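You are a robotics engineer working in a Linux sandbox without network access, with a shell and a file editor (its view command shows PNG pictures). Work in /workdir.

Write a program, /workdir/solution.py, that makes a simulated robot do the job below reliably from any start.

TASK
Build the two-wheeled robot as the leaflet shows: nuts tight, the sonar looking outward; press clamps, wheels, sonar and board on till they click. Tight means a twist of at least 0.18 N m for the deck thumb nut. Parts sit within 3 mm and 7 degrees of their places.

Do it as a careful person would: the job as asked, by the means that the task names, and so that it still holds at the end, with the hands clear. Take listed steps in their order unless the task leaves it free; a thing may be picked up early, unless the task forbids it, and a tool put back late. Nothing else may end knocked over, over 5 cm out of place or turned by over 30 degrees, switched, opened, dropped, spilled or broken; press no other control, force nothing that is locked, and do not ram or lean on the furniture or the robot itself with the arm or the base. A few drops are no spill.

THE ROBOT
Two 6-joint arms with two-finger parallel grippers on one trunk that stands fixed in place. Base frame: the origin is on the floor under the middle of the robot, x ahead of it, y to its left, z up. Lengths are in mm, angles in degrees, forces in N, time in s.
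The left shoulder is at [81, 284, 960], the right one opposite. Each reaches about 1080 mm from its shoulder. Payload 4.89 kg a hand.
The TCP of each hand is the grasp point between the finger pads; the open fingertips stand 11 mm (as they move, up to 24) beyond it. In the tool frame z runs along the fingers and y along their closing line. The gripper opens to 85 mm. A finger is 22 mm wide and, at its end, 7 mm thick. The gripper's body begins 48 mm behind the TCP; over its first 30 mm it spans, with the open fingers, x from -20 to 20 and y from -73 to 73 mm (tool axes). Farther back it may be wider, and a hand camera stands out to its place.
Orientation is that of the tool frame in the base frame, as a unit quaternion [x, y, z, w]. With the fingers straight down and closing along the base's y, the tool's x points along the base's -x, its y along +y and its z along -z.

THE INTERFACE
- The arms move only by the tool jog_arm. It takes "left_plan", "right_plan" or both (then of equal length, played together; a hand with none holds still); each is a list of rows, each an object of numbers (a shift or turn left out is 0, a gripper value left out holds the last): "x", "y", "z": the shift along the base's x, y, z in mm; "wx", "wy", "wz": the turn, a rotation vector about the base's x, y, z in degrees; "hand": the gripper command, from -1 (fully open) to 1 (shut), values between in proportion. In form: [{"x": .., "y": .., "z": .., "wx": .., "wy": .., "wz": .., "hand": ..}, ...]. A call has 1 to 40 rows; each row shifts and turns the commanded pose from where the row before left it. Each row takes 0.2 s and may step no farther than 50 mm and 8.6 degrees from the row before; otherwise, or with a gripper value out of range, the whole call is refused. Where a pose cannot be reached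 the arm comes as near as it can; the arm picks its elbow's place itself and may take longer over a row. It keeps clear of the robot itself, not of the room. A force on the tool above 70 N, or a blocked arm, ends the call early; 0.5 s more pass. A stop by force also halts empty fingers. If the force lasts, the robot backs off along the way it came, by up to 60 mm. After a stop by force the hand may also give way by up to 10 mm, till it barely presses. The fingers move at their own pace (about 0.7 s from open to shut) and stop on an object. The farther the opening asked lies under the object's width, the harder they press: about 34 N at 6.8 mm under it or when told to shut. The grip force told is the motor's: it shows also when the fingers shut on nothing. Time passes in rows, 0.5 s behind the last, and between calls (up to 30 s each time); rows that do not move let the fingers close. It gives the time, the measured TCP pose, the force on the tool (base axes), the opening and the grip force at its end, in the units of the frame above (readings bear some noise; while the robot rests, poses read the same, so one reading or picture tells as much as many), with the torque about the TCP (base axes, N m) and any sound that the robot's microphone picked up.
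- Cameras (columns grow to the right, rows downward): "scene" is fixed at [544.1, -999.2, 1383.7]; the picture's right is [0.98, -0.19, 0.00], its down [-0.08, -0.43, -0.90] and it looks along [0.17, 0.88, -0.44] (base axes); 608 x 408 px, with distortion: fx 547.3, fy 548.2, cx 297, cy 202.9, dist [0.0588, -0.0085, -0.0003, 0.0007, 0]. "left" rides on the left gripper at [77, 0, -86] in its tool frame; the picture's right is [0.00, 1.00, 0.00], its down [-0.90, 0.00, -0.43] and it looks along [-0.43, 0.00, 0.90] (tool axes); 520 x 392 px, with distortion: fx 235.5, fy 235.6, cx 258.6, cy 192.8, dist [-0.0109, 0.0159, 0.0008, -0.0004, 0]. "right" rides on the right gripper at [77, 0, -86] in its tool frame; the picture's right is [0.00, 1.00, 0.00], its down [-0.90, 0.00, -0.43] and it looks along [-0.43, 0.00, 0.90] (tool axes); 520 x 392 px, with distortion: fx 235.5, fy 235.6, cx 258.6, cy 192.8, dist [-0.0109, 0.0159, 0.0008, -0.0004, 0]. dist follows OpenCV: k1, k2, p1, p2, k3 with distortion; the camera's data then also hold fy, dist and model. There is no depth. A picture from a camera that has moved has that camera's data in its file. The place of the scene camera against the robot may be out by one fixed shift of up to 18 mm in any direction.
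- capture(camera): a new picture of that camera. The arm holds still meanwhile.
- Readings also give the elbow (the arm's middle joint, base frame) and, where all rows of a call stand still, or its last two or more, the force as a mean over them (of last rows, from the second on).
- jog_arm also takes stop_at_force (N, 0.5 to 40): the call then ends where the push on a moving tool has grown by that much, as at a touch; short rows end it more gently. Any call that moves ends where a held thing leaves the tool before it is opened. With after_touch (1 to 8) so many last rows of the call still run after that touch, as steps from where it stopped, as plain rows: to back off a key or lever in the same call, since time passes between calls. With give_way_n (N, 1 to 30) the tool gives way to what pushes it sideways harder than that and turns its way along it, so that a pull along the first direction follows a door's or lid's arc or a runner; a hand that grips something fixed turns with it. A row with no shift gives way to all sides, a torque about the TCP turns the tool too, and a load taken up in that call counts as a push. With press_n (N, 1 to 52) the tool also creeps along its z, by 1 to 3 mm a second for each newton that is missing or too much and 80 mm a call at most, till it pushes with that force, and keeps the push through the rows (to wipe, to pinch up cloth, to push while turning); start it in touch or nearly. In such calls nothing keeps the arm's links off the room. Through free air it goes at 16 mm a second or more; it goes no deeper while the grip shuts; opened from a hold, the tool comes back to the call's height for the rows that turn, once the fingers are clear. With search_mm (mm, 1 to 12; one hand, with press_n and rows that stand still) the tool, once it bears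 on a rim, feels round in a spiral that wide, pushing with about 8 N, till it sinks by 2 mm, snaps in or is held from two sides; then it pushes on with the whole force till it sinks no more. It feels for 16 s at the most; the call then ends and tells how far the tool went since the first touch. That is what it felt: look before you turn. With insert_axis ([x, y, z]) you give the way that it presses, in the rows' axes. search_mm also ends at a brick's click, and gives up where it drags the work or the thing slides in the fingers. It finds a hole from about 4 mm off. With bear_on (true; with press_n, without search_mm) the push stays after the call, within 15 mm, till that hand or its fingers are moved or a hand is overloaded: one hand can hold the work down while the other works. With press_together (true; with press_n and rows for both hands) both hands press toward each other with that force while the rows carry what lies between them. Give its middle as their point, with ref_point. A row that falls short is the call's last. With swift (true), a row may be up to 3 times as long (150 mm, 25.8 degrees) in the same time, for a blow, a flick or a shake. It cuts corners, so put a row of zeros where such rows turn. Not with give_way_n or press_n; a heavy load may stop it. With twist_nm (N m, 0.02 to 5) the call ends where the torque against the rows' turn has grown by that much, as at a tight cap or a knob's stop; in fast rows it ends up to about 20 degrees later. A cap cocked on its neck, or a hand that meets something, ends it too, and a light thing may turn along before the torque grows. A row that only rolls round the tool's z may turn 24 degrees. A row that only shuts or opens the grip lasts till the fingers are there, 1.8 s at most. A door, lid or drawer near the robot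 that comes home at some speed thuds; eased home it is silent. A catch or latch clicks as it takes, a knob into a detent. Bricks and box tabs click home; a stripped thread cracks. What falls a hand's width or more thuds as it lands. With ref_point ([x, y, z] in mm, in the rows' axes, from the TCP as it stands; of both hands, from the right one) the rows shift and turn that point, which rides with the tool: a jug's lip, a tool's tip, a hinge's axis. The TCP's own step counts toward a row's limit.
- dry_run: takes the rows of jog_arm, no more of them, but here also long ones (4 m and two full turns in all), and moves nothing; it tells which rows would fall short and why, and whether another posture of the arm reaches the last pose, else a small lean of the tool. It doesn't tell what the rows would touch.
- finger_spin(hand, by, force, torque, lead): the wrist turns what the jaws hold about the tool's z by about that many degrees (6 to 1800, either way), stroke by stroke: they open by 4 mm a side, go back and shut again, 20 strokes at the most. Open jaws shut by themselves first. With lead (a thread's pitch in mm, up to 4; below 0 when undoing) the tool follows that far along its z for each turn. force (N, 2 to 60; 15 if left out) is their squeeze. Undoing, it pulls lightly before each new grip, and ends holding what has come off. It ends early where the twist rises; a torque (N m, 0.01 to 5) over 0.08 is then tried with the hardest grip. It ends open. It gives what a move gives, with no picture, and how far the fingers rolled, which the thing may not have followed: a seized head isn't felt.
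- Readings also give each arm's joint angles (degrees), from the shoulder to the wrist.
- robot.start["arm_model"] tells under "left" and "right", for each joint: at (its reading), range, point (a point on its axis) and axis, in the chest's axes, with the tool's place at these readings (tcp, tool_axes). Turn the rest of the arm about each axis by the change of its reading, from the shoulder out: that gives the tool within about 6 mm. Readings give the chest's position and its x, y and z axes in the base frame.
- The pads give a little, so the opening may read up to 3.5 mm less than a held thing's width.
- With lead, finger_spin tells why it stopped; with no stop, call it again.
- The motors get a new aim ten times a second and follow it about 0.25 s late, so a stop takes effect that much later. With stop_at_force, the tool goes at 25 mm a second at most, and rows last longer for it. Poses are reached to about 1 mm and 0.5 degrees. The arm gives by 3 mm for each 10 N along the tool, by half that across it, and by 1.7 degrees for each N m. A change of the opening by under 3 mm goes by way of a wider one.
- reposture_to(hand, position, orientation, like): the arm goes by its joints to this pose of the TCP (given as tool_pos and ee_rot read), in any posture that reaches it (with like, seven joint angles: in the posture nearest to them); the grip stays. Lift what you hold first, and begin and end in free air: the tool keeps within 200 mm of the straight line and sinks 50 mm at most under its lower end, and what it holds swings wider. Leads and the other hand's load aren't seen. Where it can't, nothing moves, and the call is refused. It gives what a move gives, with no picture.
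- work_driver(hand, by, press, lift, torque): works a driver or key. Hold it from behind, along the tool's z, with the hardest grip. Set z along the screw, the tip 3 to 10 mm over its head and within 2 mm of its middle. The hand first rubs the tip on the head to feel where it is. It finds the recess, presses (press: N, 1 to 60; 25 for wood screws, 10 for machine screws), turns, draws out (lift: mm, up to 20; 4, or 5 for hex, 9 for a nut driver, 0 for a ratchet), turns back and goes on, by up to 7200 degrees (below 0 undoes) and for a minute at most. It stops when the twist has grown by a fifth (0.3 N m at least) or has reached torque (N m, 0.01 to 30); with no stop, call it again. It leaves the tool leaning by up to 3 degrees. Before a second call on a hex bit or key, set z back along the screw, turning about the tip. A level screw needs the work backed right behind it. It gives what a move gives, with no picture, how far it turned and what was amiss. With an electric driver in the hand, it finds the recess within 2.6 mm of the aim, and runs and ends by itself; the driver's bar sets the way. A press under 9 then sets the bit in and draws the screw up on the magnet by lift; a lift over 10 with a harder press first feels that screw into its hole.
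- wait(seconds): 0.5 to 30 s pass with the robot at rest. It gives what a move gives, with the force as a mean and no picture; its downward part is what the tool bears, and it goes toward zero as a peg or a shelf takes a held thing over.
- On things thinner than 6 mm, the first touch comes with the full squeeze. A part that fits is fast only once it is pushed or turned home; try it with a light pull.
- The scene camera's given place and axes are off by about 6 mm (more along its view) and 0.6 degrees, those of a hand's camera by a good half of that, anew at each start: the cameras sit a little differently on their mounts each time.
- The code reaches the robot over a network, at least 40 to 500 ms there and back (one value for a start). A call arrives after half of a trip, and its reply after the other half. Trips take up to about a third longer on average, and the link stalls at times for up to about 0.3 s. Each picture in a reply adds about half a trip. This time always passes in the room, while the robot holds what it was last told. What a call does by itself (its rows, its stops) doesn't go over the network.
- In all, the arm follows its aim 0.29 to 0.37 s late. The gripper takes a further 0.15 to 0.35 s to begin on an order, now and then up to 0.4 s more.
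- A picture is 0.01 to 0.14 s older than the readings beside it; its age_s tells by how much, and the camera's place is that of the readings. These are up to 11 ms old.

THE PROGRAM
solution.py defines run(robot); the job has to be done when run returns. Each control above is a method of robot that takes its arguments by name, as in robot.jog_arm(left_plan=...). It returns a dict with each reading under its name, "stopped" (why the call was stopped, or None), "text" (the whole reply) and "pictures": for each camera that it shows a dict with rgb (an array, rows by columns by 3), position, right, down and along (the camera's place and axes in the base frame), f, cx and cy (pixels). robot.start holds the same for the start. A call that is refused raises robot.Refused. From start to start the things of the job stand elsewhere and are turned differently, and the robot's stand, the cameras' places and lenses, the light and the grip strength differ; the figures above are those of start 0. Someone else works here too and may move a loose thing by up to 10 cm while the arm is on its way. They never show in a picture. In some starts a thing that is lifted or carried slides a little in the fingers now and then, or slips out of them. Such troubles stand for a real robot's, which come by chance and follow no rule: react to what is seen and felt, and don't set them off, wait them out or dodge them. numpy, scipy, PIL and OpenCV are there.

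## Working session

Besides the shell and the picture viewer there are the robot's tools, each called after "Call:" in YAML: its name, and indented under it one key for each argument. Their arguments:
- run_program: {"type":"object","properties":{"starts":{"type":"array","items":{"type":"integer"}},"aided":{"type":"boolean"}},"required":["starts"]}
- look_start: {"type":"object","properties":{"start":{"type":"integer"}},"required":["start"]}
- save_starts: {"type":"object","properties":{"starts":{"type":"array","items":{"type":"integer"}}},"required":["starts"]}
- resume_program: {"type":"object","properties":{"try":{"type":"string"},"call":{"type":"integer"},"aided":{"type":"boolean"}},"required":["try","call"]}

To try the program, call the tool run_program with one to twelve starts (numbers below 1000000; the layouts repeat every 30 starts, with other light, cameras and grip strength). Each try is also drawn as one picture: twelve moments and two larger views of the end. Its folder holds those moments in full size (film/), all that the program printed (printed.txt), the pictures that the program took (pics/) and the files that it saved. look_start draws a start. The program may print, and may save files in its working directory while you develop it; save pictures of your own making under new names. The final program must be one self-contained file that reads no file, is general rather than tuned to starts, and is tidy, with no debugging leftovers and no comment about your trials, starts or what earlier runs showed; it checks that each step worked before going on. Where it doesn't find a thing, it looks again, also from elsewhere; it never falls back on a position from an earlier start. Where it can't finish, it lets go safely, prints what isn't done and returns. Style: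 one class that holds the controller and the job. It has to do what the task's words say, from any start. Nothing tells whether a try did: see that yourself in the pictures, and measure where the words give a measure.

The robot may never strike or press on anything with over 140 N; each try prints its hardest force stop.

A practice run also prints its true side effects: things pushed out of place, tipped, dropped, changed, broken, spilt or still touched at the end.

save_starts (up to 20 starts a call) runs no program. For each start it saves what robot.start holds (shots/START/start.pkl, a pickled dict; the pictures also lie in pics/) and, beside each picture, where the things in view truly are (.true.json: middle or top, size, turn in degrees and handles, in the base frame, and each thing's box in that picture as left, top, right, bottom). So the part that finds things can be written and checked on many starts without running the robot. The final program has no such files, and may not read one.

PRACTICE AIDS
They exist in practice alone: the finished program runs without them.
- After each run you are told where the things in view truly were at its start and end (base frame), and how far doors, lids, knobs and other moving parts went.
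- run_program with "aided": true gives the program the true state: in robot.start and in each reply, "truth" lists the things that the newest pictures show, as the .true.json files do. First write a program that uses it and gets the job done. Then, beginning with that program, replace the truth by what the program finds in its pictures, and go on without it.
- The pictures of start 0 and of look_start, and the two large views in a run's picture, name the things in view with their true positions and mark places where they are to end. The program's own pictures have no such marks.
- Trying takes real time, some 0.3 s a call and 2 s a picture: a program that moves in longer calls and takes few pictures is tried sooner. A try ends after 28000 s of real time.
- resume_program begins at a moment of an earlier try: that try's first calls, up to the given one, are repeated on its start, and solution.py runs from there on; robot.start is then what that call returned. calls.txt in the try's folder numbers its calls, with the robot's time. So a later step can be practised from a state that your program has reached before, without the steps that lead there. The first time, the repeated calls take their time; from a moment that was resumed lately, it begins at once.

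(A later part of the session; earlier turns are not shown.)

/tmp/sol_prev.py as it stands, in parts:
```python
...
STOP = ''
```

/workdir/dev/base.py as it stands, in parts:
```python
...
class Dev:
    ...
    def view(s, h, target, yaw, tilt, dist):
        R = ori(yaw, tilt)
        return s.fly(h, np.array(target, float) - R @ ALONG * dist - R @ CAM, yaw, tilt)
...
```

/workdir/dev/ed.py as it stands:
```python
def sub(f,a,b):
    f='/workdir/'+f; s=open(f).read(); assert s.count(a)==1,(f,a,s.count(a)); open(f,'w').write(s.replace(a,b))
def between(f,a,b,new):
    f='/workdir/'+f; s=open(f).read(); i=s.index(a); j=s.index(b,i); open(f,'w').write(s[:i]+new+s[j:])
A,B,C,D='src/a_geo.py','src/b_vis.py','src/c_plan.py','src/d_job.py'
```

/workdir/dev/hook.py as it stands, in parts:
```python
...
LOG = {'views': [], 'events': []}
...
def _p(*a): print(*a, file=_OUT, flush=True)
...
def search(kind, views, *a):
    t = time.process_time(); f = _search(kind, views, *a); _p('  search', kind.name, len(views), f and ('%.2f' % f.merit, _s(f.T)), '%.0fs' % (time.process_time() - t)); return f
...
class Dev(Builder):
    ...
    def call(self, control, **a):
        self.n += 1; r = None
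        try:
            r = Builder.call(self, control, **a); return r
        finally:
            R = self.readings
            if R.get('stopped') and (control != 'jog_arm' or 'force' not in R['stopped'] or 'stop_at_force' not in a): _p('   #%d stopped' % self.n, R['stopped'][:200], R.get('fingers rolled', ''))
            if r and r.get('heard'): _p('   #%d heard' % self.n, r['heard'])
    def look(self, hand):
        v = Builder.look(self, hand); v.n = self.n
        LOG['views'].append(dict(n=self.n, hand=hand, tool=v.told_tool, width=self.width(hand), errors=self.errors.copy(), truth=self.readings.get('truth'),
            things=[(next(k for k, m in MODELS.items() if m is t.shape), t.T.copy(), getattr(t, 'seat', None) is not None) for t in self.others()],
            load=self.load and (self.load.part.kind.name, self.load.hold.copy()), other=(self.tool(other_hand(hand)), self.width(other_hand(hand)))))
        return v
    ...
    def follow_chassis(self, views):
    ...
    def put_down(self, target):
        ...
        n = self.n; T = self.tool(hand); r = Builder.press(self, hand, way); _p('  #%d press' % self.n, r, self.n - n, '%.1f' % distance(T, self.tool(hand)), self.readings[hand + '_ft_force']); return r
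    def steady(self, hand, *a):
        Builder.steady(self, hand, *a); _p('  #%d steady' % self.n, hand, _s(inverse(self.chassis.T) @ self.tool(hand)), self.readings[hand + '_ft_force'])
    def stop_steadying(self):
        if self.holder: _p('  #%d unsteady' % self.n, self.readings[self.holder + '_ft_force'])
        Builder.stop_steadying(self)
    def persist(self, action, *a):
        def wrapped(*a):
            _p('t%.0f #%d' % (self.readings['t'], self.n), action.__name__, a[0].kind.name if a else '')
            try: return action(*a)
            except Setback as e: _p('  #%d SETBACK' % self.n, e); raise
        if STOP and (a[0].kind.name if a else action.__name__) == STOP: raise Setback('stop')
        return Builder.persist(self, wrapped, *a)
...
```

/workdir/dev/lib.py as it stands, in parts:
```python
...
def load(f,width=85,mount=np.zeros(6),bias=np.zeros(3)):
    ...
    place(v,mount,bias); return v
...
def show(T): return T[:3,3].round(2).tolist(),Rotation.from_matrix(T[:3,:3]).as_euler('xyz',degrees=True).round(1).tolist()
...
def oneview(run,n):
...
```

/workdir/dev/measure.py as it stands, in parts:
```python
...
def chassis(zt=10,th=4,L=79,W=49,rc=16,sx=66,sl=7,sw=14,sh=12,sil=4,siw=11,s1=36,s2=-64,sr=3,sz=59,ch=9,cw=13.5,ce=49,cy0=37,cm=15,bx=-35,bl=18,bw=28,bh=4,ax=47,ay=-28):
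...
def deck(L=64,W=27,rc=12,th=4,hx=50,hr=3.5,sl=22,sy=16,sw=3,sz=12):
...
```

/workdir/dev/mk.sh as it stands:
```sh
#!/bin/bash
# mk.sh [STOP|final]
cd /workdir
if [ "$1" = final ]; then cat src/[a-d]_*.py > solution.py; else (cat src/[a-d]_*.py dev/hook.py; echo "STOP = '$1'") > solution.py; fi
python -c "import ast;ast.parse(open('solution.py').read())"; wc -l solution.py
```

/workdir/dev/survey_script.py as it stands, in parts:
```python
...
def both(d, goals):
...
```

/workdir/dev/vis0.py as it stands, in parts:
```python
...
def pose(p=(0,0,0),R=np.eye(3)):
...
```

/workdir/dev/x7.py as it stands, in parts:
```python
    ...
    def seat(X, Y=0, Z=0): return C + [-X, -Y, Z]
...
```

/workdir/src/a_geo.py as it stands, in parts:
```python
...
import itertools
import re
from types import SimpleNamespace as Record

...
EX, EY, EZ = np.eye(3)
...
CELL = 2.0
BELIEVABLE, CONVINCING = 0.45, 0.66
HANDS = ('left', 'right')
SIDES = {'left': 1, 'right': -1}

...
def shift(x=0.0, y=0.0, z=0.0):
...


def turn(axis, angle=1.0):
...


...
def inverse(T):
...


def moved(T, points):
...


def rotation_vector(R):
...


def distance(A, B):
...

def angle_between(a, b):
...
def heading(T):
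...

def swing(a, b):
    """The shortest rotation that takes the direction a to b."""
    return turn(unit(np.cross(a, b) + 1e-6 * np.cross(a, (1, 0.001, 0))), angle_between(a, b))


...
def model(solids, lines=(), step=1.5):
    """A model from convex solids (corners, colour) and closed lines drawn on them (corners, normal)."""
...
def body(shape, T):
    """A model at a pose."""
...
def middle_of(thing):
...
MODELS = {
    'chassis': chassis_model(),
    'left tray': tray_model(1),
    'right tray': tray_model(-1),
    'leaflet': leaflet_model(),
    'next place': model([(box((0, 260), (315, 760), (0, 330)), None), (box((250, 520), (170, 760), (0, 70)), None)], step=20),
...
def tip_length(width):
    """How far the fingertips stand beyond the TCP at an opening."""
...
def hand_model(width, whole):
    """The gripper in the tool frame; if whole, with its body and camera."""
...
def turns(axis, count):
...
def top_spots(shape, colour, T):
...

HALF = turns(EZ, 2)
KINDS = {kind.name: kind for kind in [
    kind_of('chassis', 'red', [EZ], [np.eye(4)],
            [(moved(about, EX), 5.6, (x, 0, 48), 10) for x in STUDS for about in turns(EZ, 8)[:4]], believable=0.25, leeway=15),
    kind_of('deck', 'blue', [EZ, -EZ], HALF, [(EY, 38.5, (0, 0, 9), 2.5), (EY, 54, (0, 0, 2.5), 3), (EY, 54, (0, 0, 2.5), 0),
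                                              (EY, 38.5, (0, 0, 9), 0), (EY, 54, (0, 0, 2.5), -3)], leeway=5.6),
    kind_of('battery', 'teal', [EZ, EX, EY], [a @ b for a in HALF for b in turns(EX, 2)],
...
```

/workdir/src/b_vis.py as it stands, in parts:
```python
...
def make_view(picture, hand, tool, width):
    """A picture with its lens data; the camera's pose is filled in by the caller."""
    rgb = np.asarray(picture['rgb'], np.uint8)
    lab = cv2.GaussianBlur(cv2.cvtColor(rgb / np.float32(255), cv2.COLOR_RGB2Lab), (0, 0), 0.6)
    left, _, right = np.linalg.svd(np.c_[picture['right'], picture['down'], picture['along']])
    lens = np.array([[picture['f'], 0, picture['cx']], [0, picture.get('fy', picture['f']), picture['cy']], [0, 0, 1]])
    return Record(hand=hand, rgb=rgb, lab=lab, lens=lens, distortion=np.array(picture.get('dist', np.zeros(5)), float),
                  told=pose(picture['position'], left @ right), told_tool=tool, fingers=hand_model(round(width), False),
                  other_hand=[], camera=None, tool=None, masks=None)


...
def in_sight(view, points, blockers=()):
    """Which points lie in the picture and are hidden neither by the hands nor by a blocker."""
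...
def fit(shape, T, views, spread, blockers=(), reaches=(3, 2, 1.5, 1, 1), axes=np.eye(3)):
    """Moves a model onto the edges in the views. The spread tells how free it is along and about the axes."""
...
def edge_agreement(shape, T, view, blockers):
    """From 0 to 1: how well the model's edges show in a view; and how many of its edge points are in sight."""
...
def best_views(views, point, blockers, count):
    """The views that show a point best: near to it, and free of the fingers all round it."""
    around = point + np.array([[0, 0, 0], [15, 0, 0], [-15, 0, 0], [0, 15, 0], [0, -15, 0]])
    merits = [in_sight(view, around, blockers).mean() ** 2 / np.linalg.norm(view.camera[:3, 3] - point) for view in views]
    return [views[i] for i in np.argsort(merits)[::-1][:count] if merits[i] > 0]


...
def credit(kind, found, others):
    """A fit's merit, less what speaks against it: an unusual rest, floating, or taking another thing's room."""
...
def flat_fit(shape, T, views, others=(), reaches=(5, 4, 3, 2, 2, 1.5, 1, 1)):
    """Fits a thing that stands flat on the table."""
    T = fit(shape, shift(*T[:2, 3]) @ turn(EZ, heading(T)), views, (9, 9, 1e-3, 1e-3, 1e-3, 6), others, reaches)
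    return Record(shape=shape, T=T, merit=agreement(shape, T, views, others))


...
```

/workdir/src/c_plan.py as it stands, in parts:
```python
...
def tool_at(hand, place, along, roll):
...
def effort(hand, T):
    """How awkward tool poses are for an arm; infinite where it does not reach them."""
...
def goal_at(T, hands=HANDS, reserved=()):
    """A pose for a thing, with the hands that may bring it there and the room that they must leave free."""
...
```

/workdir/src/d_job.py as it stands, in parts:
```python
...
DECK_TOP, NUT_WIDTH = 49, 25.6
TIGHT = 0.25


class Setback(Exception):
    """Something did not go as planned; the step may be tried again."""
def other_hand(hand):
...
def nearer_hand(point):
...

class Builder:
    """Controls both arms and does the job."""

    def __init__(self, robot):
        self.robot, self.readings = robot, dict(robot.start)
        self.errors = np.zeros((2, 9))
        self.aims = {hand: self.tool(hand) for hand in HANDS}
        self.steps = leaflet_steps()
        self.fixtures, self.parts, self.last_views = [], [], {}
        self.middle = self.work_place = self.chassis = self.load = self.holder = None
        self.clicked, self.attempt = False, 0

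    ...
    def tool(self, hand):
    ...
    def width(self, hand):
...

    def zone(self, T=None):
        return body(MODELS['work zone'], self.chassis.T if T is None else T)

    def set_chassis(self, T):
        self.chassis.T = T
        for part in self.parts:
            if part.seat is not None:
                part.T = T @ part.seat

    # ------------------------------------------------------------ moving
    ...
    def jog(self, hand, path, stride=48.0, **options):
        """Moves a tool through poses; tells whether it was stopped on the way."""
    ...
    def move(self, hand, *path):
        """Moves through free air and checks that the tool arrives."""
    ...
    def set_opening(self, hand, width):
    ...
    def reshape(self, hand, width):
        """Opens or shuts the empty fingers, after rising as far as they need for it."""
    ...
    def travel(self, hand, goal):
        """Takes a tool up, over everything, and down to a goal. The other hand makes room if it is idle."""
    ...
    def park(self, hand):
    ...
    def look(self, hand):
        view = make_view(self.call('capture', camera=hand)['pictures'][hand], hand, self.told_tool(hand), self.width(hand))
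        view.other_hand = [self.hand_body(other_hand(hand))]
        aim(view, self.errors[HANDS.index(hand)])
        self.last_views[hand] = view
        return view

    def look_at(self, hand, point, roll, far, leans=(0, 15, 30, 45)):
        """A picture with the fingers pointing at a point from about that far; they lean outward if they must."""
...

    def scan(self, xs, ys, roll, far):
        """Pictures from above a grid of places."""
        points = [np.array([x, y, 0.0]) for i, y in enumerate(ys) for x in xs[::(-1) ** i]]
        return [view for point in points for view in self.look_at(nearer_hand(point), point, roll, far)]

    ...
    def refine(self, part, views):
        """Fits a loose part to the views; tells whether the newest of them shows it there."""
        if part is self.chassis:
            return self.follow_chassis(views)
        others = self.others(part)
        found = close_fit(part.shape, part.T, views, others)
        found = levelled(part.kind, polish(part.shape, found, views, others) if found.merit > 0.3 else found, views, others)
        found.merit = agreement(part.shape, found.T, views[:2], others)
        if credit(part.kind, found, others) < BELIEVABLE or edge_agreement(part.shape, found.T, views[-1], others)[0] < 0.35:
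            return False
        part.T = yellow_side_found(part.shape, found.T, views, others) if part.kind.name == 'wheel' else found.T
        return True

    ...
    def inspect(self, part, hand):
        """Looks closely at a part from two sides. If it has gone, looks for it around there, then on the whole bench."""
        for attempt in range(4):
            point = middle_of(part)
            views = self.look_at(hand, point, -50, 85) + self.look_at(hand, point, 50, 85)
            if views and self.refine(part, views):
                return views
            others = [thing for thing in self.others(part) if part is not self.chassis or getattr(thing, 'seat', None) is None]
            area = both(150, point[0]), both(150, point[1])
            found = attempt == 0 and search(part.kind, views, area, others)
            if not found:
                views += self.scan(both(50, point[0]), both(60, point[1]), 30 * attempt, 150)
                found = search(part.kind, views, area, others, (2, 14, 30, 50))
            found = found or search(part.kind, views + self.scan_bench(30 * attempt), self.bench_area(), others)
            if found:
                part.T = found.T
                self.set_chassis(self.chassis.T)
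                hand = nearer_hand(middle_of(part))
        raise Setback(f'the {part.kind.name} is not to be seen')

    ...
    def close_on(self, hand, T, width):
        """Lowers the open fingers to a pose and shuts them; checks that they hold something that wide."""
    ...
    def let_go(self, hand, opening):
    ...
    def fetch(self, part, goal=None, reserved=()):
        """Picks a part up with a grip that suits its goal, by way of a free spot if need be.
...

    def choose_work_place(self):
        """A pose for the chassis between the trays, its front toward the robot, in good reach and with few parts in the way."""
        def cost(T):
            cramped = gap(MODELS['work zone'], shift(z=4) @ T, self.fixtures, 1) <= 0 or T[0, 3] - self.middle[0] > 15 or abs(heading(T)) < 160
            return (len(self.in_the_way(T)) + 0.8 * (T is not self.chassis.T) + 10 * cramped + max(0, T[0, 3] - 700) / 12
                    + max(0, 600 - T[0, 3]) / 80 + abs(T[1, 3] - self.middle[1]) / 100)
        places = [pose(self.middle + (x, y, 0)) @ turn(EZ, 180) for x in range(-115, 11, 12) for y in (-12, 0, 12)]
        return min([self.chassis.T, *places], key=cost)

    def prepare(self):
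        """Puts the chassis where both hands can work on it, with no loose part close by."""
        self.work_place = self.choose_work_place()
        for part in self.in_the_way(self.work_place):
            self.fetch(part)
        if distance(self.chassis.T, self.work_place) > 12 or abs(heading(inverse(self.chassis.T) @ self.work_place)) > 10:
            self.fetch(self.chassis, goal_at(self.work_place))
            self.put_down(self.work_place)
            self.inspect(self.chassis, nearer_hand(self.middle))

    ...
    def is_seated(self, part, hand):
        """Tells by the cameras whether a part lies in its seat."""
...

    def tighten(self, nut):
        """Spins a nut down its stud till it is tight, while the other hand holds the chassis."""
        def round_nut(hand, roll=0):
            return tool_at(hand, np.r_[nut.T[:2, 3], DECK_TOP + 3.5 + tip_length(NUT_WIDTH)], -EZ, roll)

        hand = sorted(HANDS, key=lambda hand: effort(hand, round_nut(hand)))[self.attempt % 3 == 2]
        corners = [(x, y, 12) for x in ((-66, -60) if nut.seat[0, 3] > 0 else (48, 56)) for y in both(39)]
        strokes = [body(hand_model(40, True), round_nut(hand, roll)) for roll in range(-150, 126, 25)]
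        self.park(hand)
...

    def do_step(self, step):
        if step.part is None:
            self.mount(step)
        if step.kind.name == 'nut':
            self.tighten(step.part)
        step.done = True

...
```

```bash
cd /workdir; cp -r src /tmp/src_034; python - <<'E'
exec(open('dev/ed.py').read())
# glare
sub(A,"BELIEVABLE, CONVINCING = 0.45, 0.66\n","BELIEVABLE, CONVINCING = 0.45, 0.66\nDAZZLED = 0.4\n")
sub(B,'''"""A picture with its lens data; the camera's pose is filled in by the caller."""''','''"""A picture with its lens data and its share of burnt-out pixels; the camera's pose is filled in by the caller."""''')
sub(B,"other_hand=[], camera=None, tool=None, masks=None)","glare=(rgb.min(2) > 245).mean(), other_hand=[], camera=None, tool=None, masks=None)")
sub(B,"merits = [in_sight(view, around, blockers).mean() ** 2 / np.linalg.norm(view.camera[:3, 3] - point) for view in views]",
      "merits = [(1 - view.glare) * in_sight(view, around, blockers).mean() ** 2 / np.linalg.norm(view.camera[:3, 3] - point) for view in views]")
sub(B,'near to it, and free of the fingers all round it.','near to it, without glare, and free of the fingers all round it.')
sub(D,"self.fixtures, self.parts, self.last_views = [], [], {}\n","self.fixtures, self.parts, self.last_views, self.dazzled = [], [], {}, set()\n")
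sub(D,"        self.last_views[hand] = view\n","        self.last_views[hand] = view\n        if view.glare > DAZZLED:\n            self.dazzled.add(hand)\n")
sub(D,"    def scan(self, xs,",'''    def look_clearly(self, hand, point, roll, far):
        """The same, but with the other hand if only that one's camera is not dazzled and it can get there."""
        return self.dazzled == {hand} and self.look_at(other_hand(hand), point, roll, far) or self.look_at(hand, point, roll, far)

    def scan(self, xs,''')
sub(D,"for view in self.look_at(nearer_hand(point), point, roll, far)]","for view in self.look_clearly(nearer_hand(point), point, roll, far)]")
sub(D,"views = self.look_at(hand, point, -50, 85) + self.look_at(hand, point, 50, 85)","views = self.look_clearly(hand, point, -50, 85) + self.look_clearly(hand, point, 50, 85)")
sub(D,"        if credit(part.kind, found, others) < BELIEVABLE or edge_agreement(part.shape, found.T, views[-1], others)[0] < 0.35:\n",
      "        gone = views[-1].glare < DAZZLED and edge_agreement(part.shape, found.T, views[-1], others)[0] < 0.35\n        if gone or credit(part.kind, found, others) < BELIEVABLE:\n")
# chassis
sub(D,"        if part is self.chassis:\n            return self.follow_chassis(views)","        if part is self.chassis and self.mounted_parts():\n            return self.follow_chassis(views)")
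sub(D,"    def zone(self, T=None):",'''    def mounted_parts(self):
        return [part for part in self.parts if part.seat is not None]

    def zone(self, T=None):''')
sub(D,'''        for part in self.parts:
            if part.seat is not None:
                part.T = T @ part.seat
''','''        for part in self.mounted_parts():
            part.T = T @ part.seat
''')
sub(D,'''        for attempt in range(4):
            point = middle_of(part)''','''        riders = self.mounted_parts() if part is self.chassis else []
        for attempt in range(4):
            point = middle_of(part)''')
sub(D,"            others = [thing for thing in self.others(part) if part is not self.chassis or getattr(thing, 'seat', None) is None]\n",
      "            kind, others = loaded(part.kind, riders) if riders else part.kind, self.others(part, *riders)\n")
sub(D,"attempt == 0 and search(part.kind, views,","attempt == 0 and search(kind, views,")
sub(D,"found = search(part.kind, views, area, others, (2","found = search(kind, views, area, others, (2")
sub(D,"found or search(part.kind, views +","found or search(kind, views +")
sub(A,"HALF = turns(EZ, 2)\n",'''def loaded(kind, riders):
    """A kind of thing with the parts that sit on it as one model; each large part's top is a further mark."""
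    shape = model(kind.shape.solids + [(moved(part.seat, corners), colour) for part in riders for corners, colour in part.shape.solids], step=2.5)
    marks = [Record(rest=kind.rests[0], colour=colour, spots=top_spots(part.shape, colour, part.seat))
             for part in riders[::-1] if part.shape.radius > 30 for colour in [part.kind.marks[0].colour] if colour != 'black']
    return Record(**{**vars(kind), 'shape': shape, 'marks': marks + kind.marks})


HALF = turns(EZ, 2)
''')
sub(A,"def swing(a, b):",'''def flattened(T):
    return shift(*T[:2, 3]) @ turn(EZ, heading(T))


def swing(a, b):''')
sub(B,"T = fit(shape, shift(*T[:2, 3]) @ turn(EZ, heading(T)), views,","T = fit(shape, flattened(T), views,")
sub(D,"0.8 * (T is not self.chassis.T)","0.8 * (not self.stands_at(T))")
sub(D,"return min([self.chassis.T, *places], key=cost)","return min([flattened(self.chassis.T), *places], key=cost)")
between(D,"        if distance(self.chassis.T, self.work_place) > 12","    def steady(",'''        if not self.stands_at(self.work_place):
            self.fetch(self.chassis, goal_at(self.work_place))
            self.put_down(self.work_place)
            self.inspect(self.chassis, nearer_hand(self.middle))
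            if not self.stands_at(self.work_place):
                raise Setback('the chassis does not stand flat in its place')

''')
sub(D,"    def choose_work_place(self):",'''    def stands_at(self, T):
        """Whether the chassis stands flat on the table, at about that pose."""
        error = inverse(T) @ self.chassis.T
        return distance(T, self.chassis.T) < 12 and abs(heading(error)) < 10 and error[2, 3] < 2.5 and angle_between(error[:3, 2], EZ) < 2

    def choose_work_place(self):''')
# nuts
between(D,"    def tighten(self, nut):","    def do_step(",'''    def grip_nut(self, nut, hand, roll):
        """Looks from above where a nut is, and shuts the fingers on it."""
        self.reshape(hand, 60)
        self.travel(hand, shift(z=38) @ round_nut(nut, hand, roll))
        if not self.follow_chassis([self.look(hand)]):
            raise Setback('the chassis has moved')
        self.set_opening(hand, 38)
        self.close_on(hand, round_nut(nut, hand, roll), NUT_WIDTH)

    def nip_up(self, nut, hand):
        """Turns a nut on in short strokes; tells whether it withstands the twist of a tight one.
        The pads stand along the line to the holding hand, so that the chassis cannot swing round that."""
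        line = self.tool(self.holder)[:3, 3] - nut.T[:3, 3]
        roll = min(range(-90, 91, 10), key=lambda roll: abs(round_nut(nut, hand, roll)[:3, 1] @ line))
        for tight in TWISTS:
            self.grip_nut(nut, hand, roll + 21)
            stroke = [self.aims[hand] @ turn(EZ, angle) for angle in range(3, 43, 3)]
            stopped = self.jog(hand, stroke, twist_nm=tight)
            self.let_go(hand, 40)
            if stopped:
                return True
        return False

    def tighten(self, nut):
        """Spins a nut down its stud and nips it up, while the other hand holds the chassis."""
        hand = sorted(HANDS, key=lambda hand: effort(hand, round_nut(nut, hand)))[self.attempt % 2]
        corners = [(x, y, 12) for x in ((-66, -60) if nut.seat[0, 3] > 0 else (48, 56)) for y in both(39)]
        strokes = [body(hand_model(40, True), round_nut(nut, hand, roll)) for roll in range(-150, 126, 25)]
        self.park(hand)
        self.steady(other_hand(hand), self.chassis, corners, strokes)
        self.grip_nut(nut, hand, 0)
        for _ in range(5):
            if self.call('finger_spin', hand=hand, by=600, lead=1, force=25, torque=0.08)['stopped']:
                break
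            self.move(hand, round_nut(nut, hand))
        self.let_go(hand, 40)
        nut.seat = shift(*nut.seat[:2, 3], 56)
        tight = self.nip_up(nut, hand)
        self.stop_steadying()
        if not (tight and self.is_seated(nut, hand)):
            raise Setback('the nut is not tight on the deck')

''')
sub(D,"TIGHT = 0.25\n","TWISTS = (0.24, 0.24, 0.24, 0.24, 0.21, 0.19)\n")
sub(D,"class Builder:",'''def round_nut(nut, hand, roll=0):
    """The tool's pose with the fingers round a nut on its stud, their tips just above the deck."""
    return tool_at(hand, np.r_[nut.T[:2, 3], DECK_TOP + 3.5 + tip_length(NUT_WIDTH)], -EZ, roll)


class Builder:''')
sub(A,"import re\n","")
# dev hook
sub('dev/hook.py',"    def stop_steadying(self):",'''    def jog(self, hand, path, *a, **o):
        T = self.tool(hand); q = self.readings[hand + '_wrist_torque']; r = Builder.jog(self, hand, path, *a, **o)
        if 'twist_nm' in o:
            _p('  #%d nip' % self.n, o['twist_nm'], r, 'turned %.1f' % rotation_vector(inverse(T) @ self.tool(hand))[2], q, self.readings[hand + '_wrist_torque'], self.readings[hand + '_ft_force'], self.width(hand))
            if STOP == 'quick': _p('    later', [self.robot.wait(seconds=0.5)[hand + '_wrist_torque'][2] for _ in range(3)])
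        return r
    def grip_nut(self, nut, hand, roll):
        Builder.grip_nut(self, nut, hand, roll); _p('  #%d gripnut' % self.n, hand, roll, [(t['centre'][2], t['yaw']) for t in LOG['views'][-1]['truth'] or [] if t['name'].endswith(('nut', 'chassis'))])
    def stop_steadying(self):''')
sub('dev/hook.py',"        if STOP and (","        if STOP == 'quick' and a and a[0].kind.name not in ('pillar', 'deck', 'nut'): return\n        if STOP and (")
E
cat > /tmp/t4.py <<'E'
exec(open('/workdir/dev/lib.py').read())
import re
for run in ['034_start1089','033_start1078','033_start1079','034_start1088','033_start1051']:
    run='/workdir/runs/'+run
    ns=[int(re.search(r'#(\d+)',l)[1]) for l in open(run+'/trace.txt') if 'SETBACK' in l and 'not to be seen' not in l]
    L=pickle.load(open(run+'/log.pkl','rb'))['views']
    for n in ns:
        ms=[m for m in L if m['n']>n][:2]; V=[oneview(run,m['n']) for m in ms]
        th=ms[-1]['things']; C=[T for k,T,s in th if k=='chassis'][0]
        riders=[Record(kind=KINDS[k],shape=MODELS[k],seat=inverse(C)@T) for k,T,s in th if s]
        others=[body(MODELS[k],T) for k,T,s in th if not s and k!='chassis']
        tr=[t for t in ms[-1]['truth'] if 'chassis' in t['name']][0]
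        t0=time.time(); kind=loaded(KINDS['chassis'],riders); t1=time.time()
        f=search(kind,V,(both(150,C[0,3]+30),both(150,C[1,3]-40)),others)
        print(run[-9:],n,len(riders),[m.colour for m in kind.marks],f and ('%.2f'%f.merit,show(f.T)),tr['centre'],tr['yaw']-90,'%.1f %.1fs'%(t1-t0,time.time()-t1),flush=True)
E
OMP_NUM_THREADS=1 python /tmp/t4.py; dev/mk.sh quick
```

```text
start1089 254 5 ['red'] ('0.76', ([686.36, -65.73, 0.35], [0.2, 0.1, -179.6])) [686.0, -66.0, 770.0] -179.0 0.7 2.4s
start1089 507 12 ['blue', 'red'] ('0.73', ([686.72, -63.44, 0.16], [0.1, -0.1, 177.3])) [687.0, -63.0, 770.0] -183.0 1.2 3.8s
start1089 545 12 ['blue', 'red'] ('0.73', ([686.59, -60.45, 0.26], [0.1, -0.1, 174.6])) [687.0, -60.0, 770.0] -185.0 0.8 3.0s
start1089 633 13 ['blue', 'red'] ('0.70', ([677.61, -69.15, 0.19], [0.0, 0.1, 160.0])) [678.0, -69.0, 770.0] -200.0 1.7 2.8s
start1078 178 1 ['red'] ('0.74', ([602.16, -83.41, -0.15], [-0.1, 0.0, -179.9])) [602.0, -83.0, 770.0] -180.0 0.3 0.9s
start1078 308 5 ['red'] ('0.76', ([605.14, -82.9, -0.12], [0.1, -0.0, 179.8])) [605.0, -83.0, 770.0] -180.0 0.6 1.3s
start1078 405 7 ['red'] ('0.76', ([606.0, -82.81, 0.07], [-0.0, -0.0, 179.6])) [606.0, -83.0, 770.0] -180.0 0.8 1.9s
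start1078 653 13 ['blue', 'red'] ('0.74', ([607.81, -83.82, -0.24], [0.0, 0.1, 179.0])) [608.0, -84.0, 770.0] -181.0 0.9 2.5s
start1079 155 1 ['red'] ('0.63', ([615.56, -36.56, 0.42], [-0.0, -0.0, 179.7])) [615.0, -37.0, 770.0] -180.0 0.2 5.9s
start1079 393 7 ['red'] ('0.65', ([615.54, -37.35, 0.08], [-0.0, -0.1, -179.7])) [615.0, -38.0, 770.0] -180.0 0.7 18.4s
start1088 301 7 ['red'] ('0.78', ([577.18, 75.98, -0.05], [-0.1, -0.1, 176.5])) [577.0, 76.0, 770.0] -183.0 0.7 1.9s
start1051 155 1 ['red'] ('0.74', ([600.05, -78.61, 0.19], [0.0, -0.0, 179.6])) [599.0, -79.0, 770.0] -180.0 0.2 0.8s
1618 solution.py
```

Call:
run_program:
  starts: [1044,1089,1060,1087]
  aided: true

```text
start 1044: the program ran to its end; ended at 4458 s after 1976 calls; force stops 0; side effects: none; picture: runs/035_start1044/film.png
truly, at the start (base frame, mm): robot chassis middle [822.0, 71.0, 770.0], turned 89.0 degrees; drive motor middle [725.0, 198.0, 754.0], turned -92.0 degrees; deck pillar middle [698.0, 28.0, 756.0], turned -30.0 degrees; drive motor middle [725.0, -158.0, 754.0], turned -91.0 degrees; deck pillar middle [630.0, 20.0, 756.0], turned 116.0 degrees; battery pack middle [881.0, -33.0, 750.0], turned -161.0 degrees; top deck middle [900.0, 338.0, 757.0], turned -175.0 degrees; motor clamp middle [766.0, 156.0, 758.0], turned -46.0 degrees; motor clamp middle [776.0, -16.0, 754.0], turned 175.0 degrees; drive wheel middle [725.0, 315.0, 770.0], turned 70.0 degrees; drive wheel middle [725.0, -275.0, 770.0], turned 70.0 degrees; deck thumb nut middle [752.0, 274.0, 751.0], turned -118.0 degrees; deck thumb nut middle [898.0, -170.0, 751.0], turned 157.0 degrees; control board middle [854.0, -100.0, 753.0], turned -88.0 degrees; sonar head middle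 [676.0, 88.0, 747.0], turned -145.0 degrees; first robot tray middle [790.0, 245.0, 747.0], turned -90.0 degrees
truly, at the end (base frame, mm): robot chassis middle [692.0, 29.0, 770.0], turned -103.0 degrees; drive motor middle [725.0, 198.0, 754.0], turned -93.0 degrees; drive motor middle [725.0, -158.0, 754.0], turned -88.0 degrees; deck pillar middle [657.0, 37.0, 768.0], turned 110.0 degrees; top deck middle [705.0, 25.0, 790.0], turned -103.0 degrees; motor clamp middle [766.0, 156.0, 758.0], turned -46.0 degrees; motor clamp middle [791.0, 220.0, 758.0], turned -180.0 degrees; drive wheel middle [725.0, 315.0, 770.0], turned 70.0 degrees; drive wheel middle [725.0, -275.0, 770.0], turned 69.0 degrees; deck thumb nut middle [657.0, 36.0, 796.0], turned -135.0 degrees; control board middle [854.0, -100.0, 753.0], turned -88.0 degrees; sonar head middle [771.0, -200.0, 751.0], turned -90.0 degrees; first robot tray middle [790.0, 245.0, 747.0], turned -90.0 degrees; second robot tray middle [790.0, -205.0, 747.0], turned -90.0 degrees
Setback: the nut is not tight on the deck.
Setback: the nut is not tight on the deck.
Setback: the nut is not tight on the deck.
Setback: the nut is not tight on the deck.
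Setback: the nut is not tight on the deck.
Setback: the nut is not tight on the deck.
Setback: the nut is not tight on the deck.
Setback: the nut is not tight on the deck.
Setback: the nut is not tight on the deck.
Setback: the nut is not tight on the deck.
Setback: the nut is not tight on the deck.
Setback: the nut is not tight on the deck.
Setback: the nut is not tight on the deck.
Setback: the nut is not tight on the deck.
Setback: the nut is not tight on the deck.
Not done: battery, motor, motor, clamp, clamp, wheel, wheel, sonar, nut, board

start 1089: the program ran to its end; ended at 1468 s after 557 calls; force stops 0; side effects: none; picture: runs/035_start1089/film.png
truly, at the start (base frame, mm): robot chassis middle [812.0, -72.0, 770.0], turned 158.0 degrees; drive motor middle [675.0, 98.0, 754.0], turned -93.0 degrees; deck pillar middle [652.0, -140.0, 756.0], turned -2.0 degrees; drive motor middle [675.0, -258.0, 754.0], turned -89.0 degrees; deck pillar middle [579.0, -64.0, 756.0], turned 100.0 degrees; battery pack middle [932.0, 155.0, 750.0], turned -171.0 degrees; top deck middle [754.0, 281.0, 754.0], turned -176.0 degrees; motor clamp middle [718.0, 179.0, 758.0], turned -174.0 degrees; motor clamp middle [679.0, -189.0, 756.0], turned 3.0 degrees; drive wheel middle [675.0, 215.0, 770.0], turned 71.0 degrees; drive wheel middle [675.0, -375.0, 770.0], turned 69.0 degrees; deck thumb nut middle [654.0, 305.0, 747.0], turned -57.0 degrees; deck thumb nut middle [776.0, -345.0, 751.0], turned 61.0 degrees; control board middle [817.0, -504.0, 749.0], turned 58.0 degrees; sonar head middle [848.0, -294.0, 751.0], turned -65.0 degrees; second robot tray middle [740.0, -305.0, 747.0], turned -90.0 degrees
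truly, at the end (base frame, mm): robot chassis middle [691.0, -68.0, 770.0], turned -94.0 degrees; drive motor middle [675.0, 98.0, 754.0], turned -93.0 degrees; deck pillar middle [755.0, -73.0, 768.0], turned -7.0 degrees; drive motor middle [675.0, -258.0, 754.0], turned -88.0 degrees; deck pillar middle [656.0, -65.0, 768.0], turned 92.0 degrees; battery pack middle [932.0, 155.0, 750.0], turned -171.0 degrees; top deck middle [706.0, -69.0, 790.0], turned -95.0 degrees; motor clamp middle [718.0, 179.0, 758.0], turned -174.0 degrees; motor clamp middle [679.0, -189.0, 756.0], turned 3.0 degrees; drive wheel middle [675.0, 215.0, 770.0], turned 71.0 degrees; drive wheel middle [675.0, -375.0, 770.0], turned 69.0 degrees; deck thumb nut middle [655.0, -65.0, 796.0], turned -118.0 degrees; deck thumb nut middle [755.0, -73.0, 796.0], turned 69.0 degrees; control board middle [817.0, -504.0, 749.0], turned 58.0 degrees; sonar head middle [848.0, -294.0, 751.0], turned -65.0 degrees; second robot tray middle [740.0, -305.0, 747.0], turned -90.0 degrees
Setback: the nut is not tight on the deck.

start 1060: the program ran to its end; ended at 1370 s after 482 calls; force stops 0; side effects: none; picture: runs/035_start1060/film.png
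truly, at the start (base frame, mm): robot chassis middle [879.0, 18.0, 770.0], turned 90.0 degrees; drive motor middle [775.0, 198.0, 754.0], turned -91.0 degrees; deck pillar middle [828.0, 443.0, 756.0], turned -33.0 degrees; drive motor middle [786.0, -155.0, 754.0], turned -88.0 degrees; deck pillar middle [688.0, -259.0, 756.0], turned 44.0 degrees; battery pack middle [785.0, 382.0, 750.0], turned -13.0 degrees; top deck middle [929.0, 303.0, 758.0], turned -15.0 degrees; motor clamp middle [703.0, 128.0, 754.0], turned 10.0 degrees; motor clamp middle [885.0, -337.0, 754.0], turned -122.0 degrees; drive wheel middle [775.0, 315.0, 770.0], turned 70.0 degrees; drive wheel middle [785.0, -271.0, 770.0], turned 69.0 degrees; deck thumb nut middle [692.0, 360.0, 747.0], turned 106.0 degrees; deck thumb nut middle [734.0, -46.0, 747.0], turned 76.0 degrees; control board middle [712.0, 52.0, 749.0], turned 153.0 degrees; sonar head middle [827.0, -398.0, 747.0], turned 37.0 degrees; first robot tray middle [840.0, 245.0, 747.0], turned -90.0 degrees
truly, at the end (base frame, mm): robot chassis middle [734.0, 21.0, 770.0], turned -92.0 degrees; drive motor middle [775.0, 199.0, 754.0], turned 28.0 degrees; drive motor middle [786.0, -155.0, 754.0], turned -88.0 degrees; top deck middle [748.0, 20.0, 790.0], turned -92.0 degrees; motor clamp middle [703.0, 128.0, 754.0], turned 10.0 degrees; motor clamp middle [885.0, -337.0, 754.0], turned -122.0 degrees; drive wheel middle [785.0, -271.0, 770.0], turned 69.0 degrees; deck thumb nut middle [798.0, 19.0, 796.0], turned 63.0 degrees; deck thumb nut middle [698.0, 22.0, 796.0], turned 64.0 degrees; control board middle [827.0, 245.0, 753.0], turned 90.0 degrees; sonar head middle [827.0, -398.0, 747.0], turned 37.0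 degrees
Setback: the fingers did not close on the part.

start 1087: the program ran to its end; ended at 1309 s after 430 calls; force stops 0; side effects: none; picture: runs/035_start1087/film.png
truly, at the start (base frame, mm): robot chassis middle [748.0, 45.0, 770.0], turned -95.0 degrees; drive motor middle [619.0, 215.0, 754.0], turned -92.0 degrees; deck pillar middle [682.0, -46.0, 756.0], turned 37.0 degrees; drive motor middle [615.0, -158.0, 754.0], turned -86.0 degrees; deck pillar middle [619.0, 23.0, 756.0], turned 122.0 degrees; battery pack middle [707.0, 217.0, 754.0], turned 57.0 degrees; top deck middle [819.0, 320.0, 756.0], turned 8.0 degrees; motor clamp middle [574.0, 173.0, 758.0], turned 3.0 degrees; motor clamp middle [726.0, -354.0, 754.0], turned 139.0 degrees; drive wheel middle [624.0, 332.0, 770.0], turned 67.0 degrees; drive wheel middle [618.0, -275.0, 770.0], turned 70.0 degrees; deck thumb nut middle [564.0, 104.0, 747.0], turned -141.0 degrees; deck thumb nut middle [549.0, 32.0, 747.0], turned -118.0 degrees; control board middle [755.0, -273.0, 753.0], turned -17.0 degrees; sonar head middle [595.0, -378.0, 747.0], turned -162.0 degrees; second robot tray middle [681.0, -203.0, 747.0], turned -89.0 degrees
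truly, at the end (base frame, mm): robot chassis middle [663.0, 28.0, 770.0], turned -83.0 degrees; drive motor middle [619.0, 215.0, 754.0], turned 90.0 degrees; deck pillar middle [627.0, 25.0, 768.0], turned 43.0 degrees; drive motor middle [615.0, -158.0, 754.0], turned -86.0 degrees; deck pillar middle [727.0, 36.0, 768.0], turned 120.0 degrees; battery pack middle [707.0, 217.0, 754.0], turned 57.0 degrees; top deck middle [678.0, 31.0, 790.0], turned 97.0 degrees; motor clamp middle [574.0, 173.0, 758.0], turned 3.0 degrees; drive wheel middle [624.0, 332.0, 770.0], turned 75.0 degrees; drive wheel middle [618.0, -275.0, 770.0], turned 70.0 degrees; deck thumb nut middle [727.0, 36.0, 796.0], turned -143.0 degrees; deck thumb nut middle [628.0, 24.0, 796.0], turned -131.0 degrees; control board middle [755.0, -273.0, 753.0], turned -17.0 degrees; sonar head middle [595.0, -378.0, 747.0], turned -162.0 degrees; first robot tray middle [686.0, 259.0, 747.0], turned -93.0 degrees; second robot tray middle [681.0, -203.0, 747.0], turned -89.0 degrees
Setback: the chassis has moved.
```

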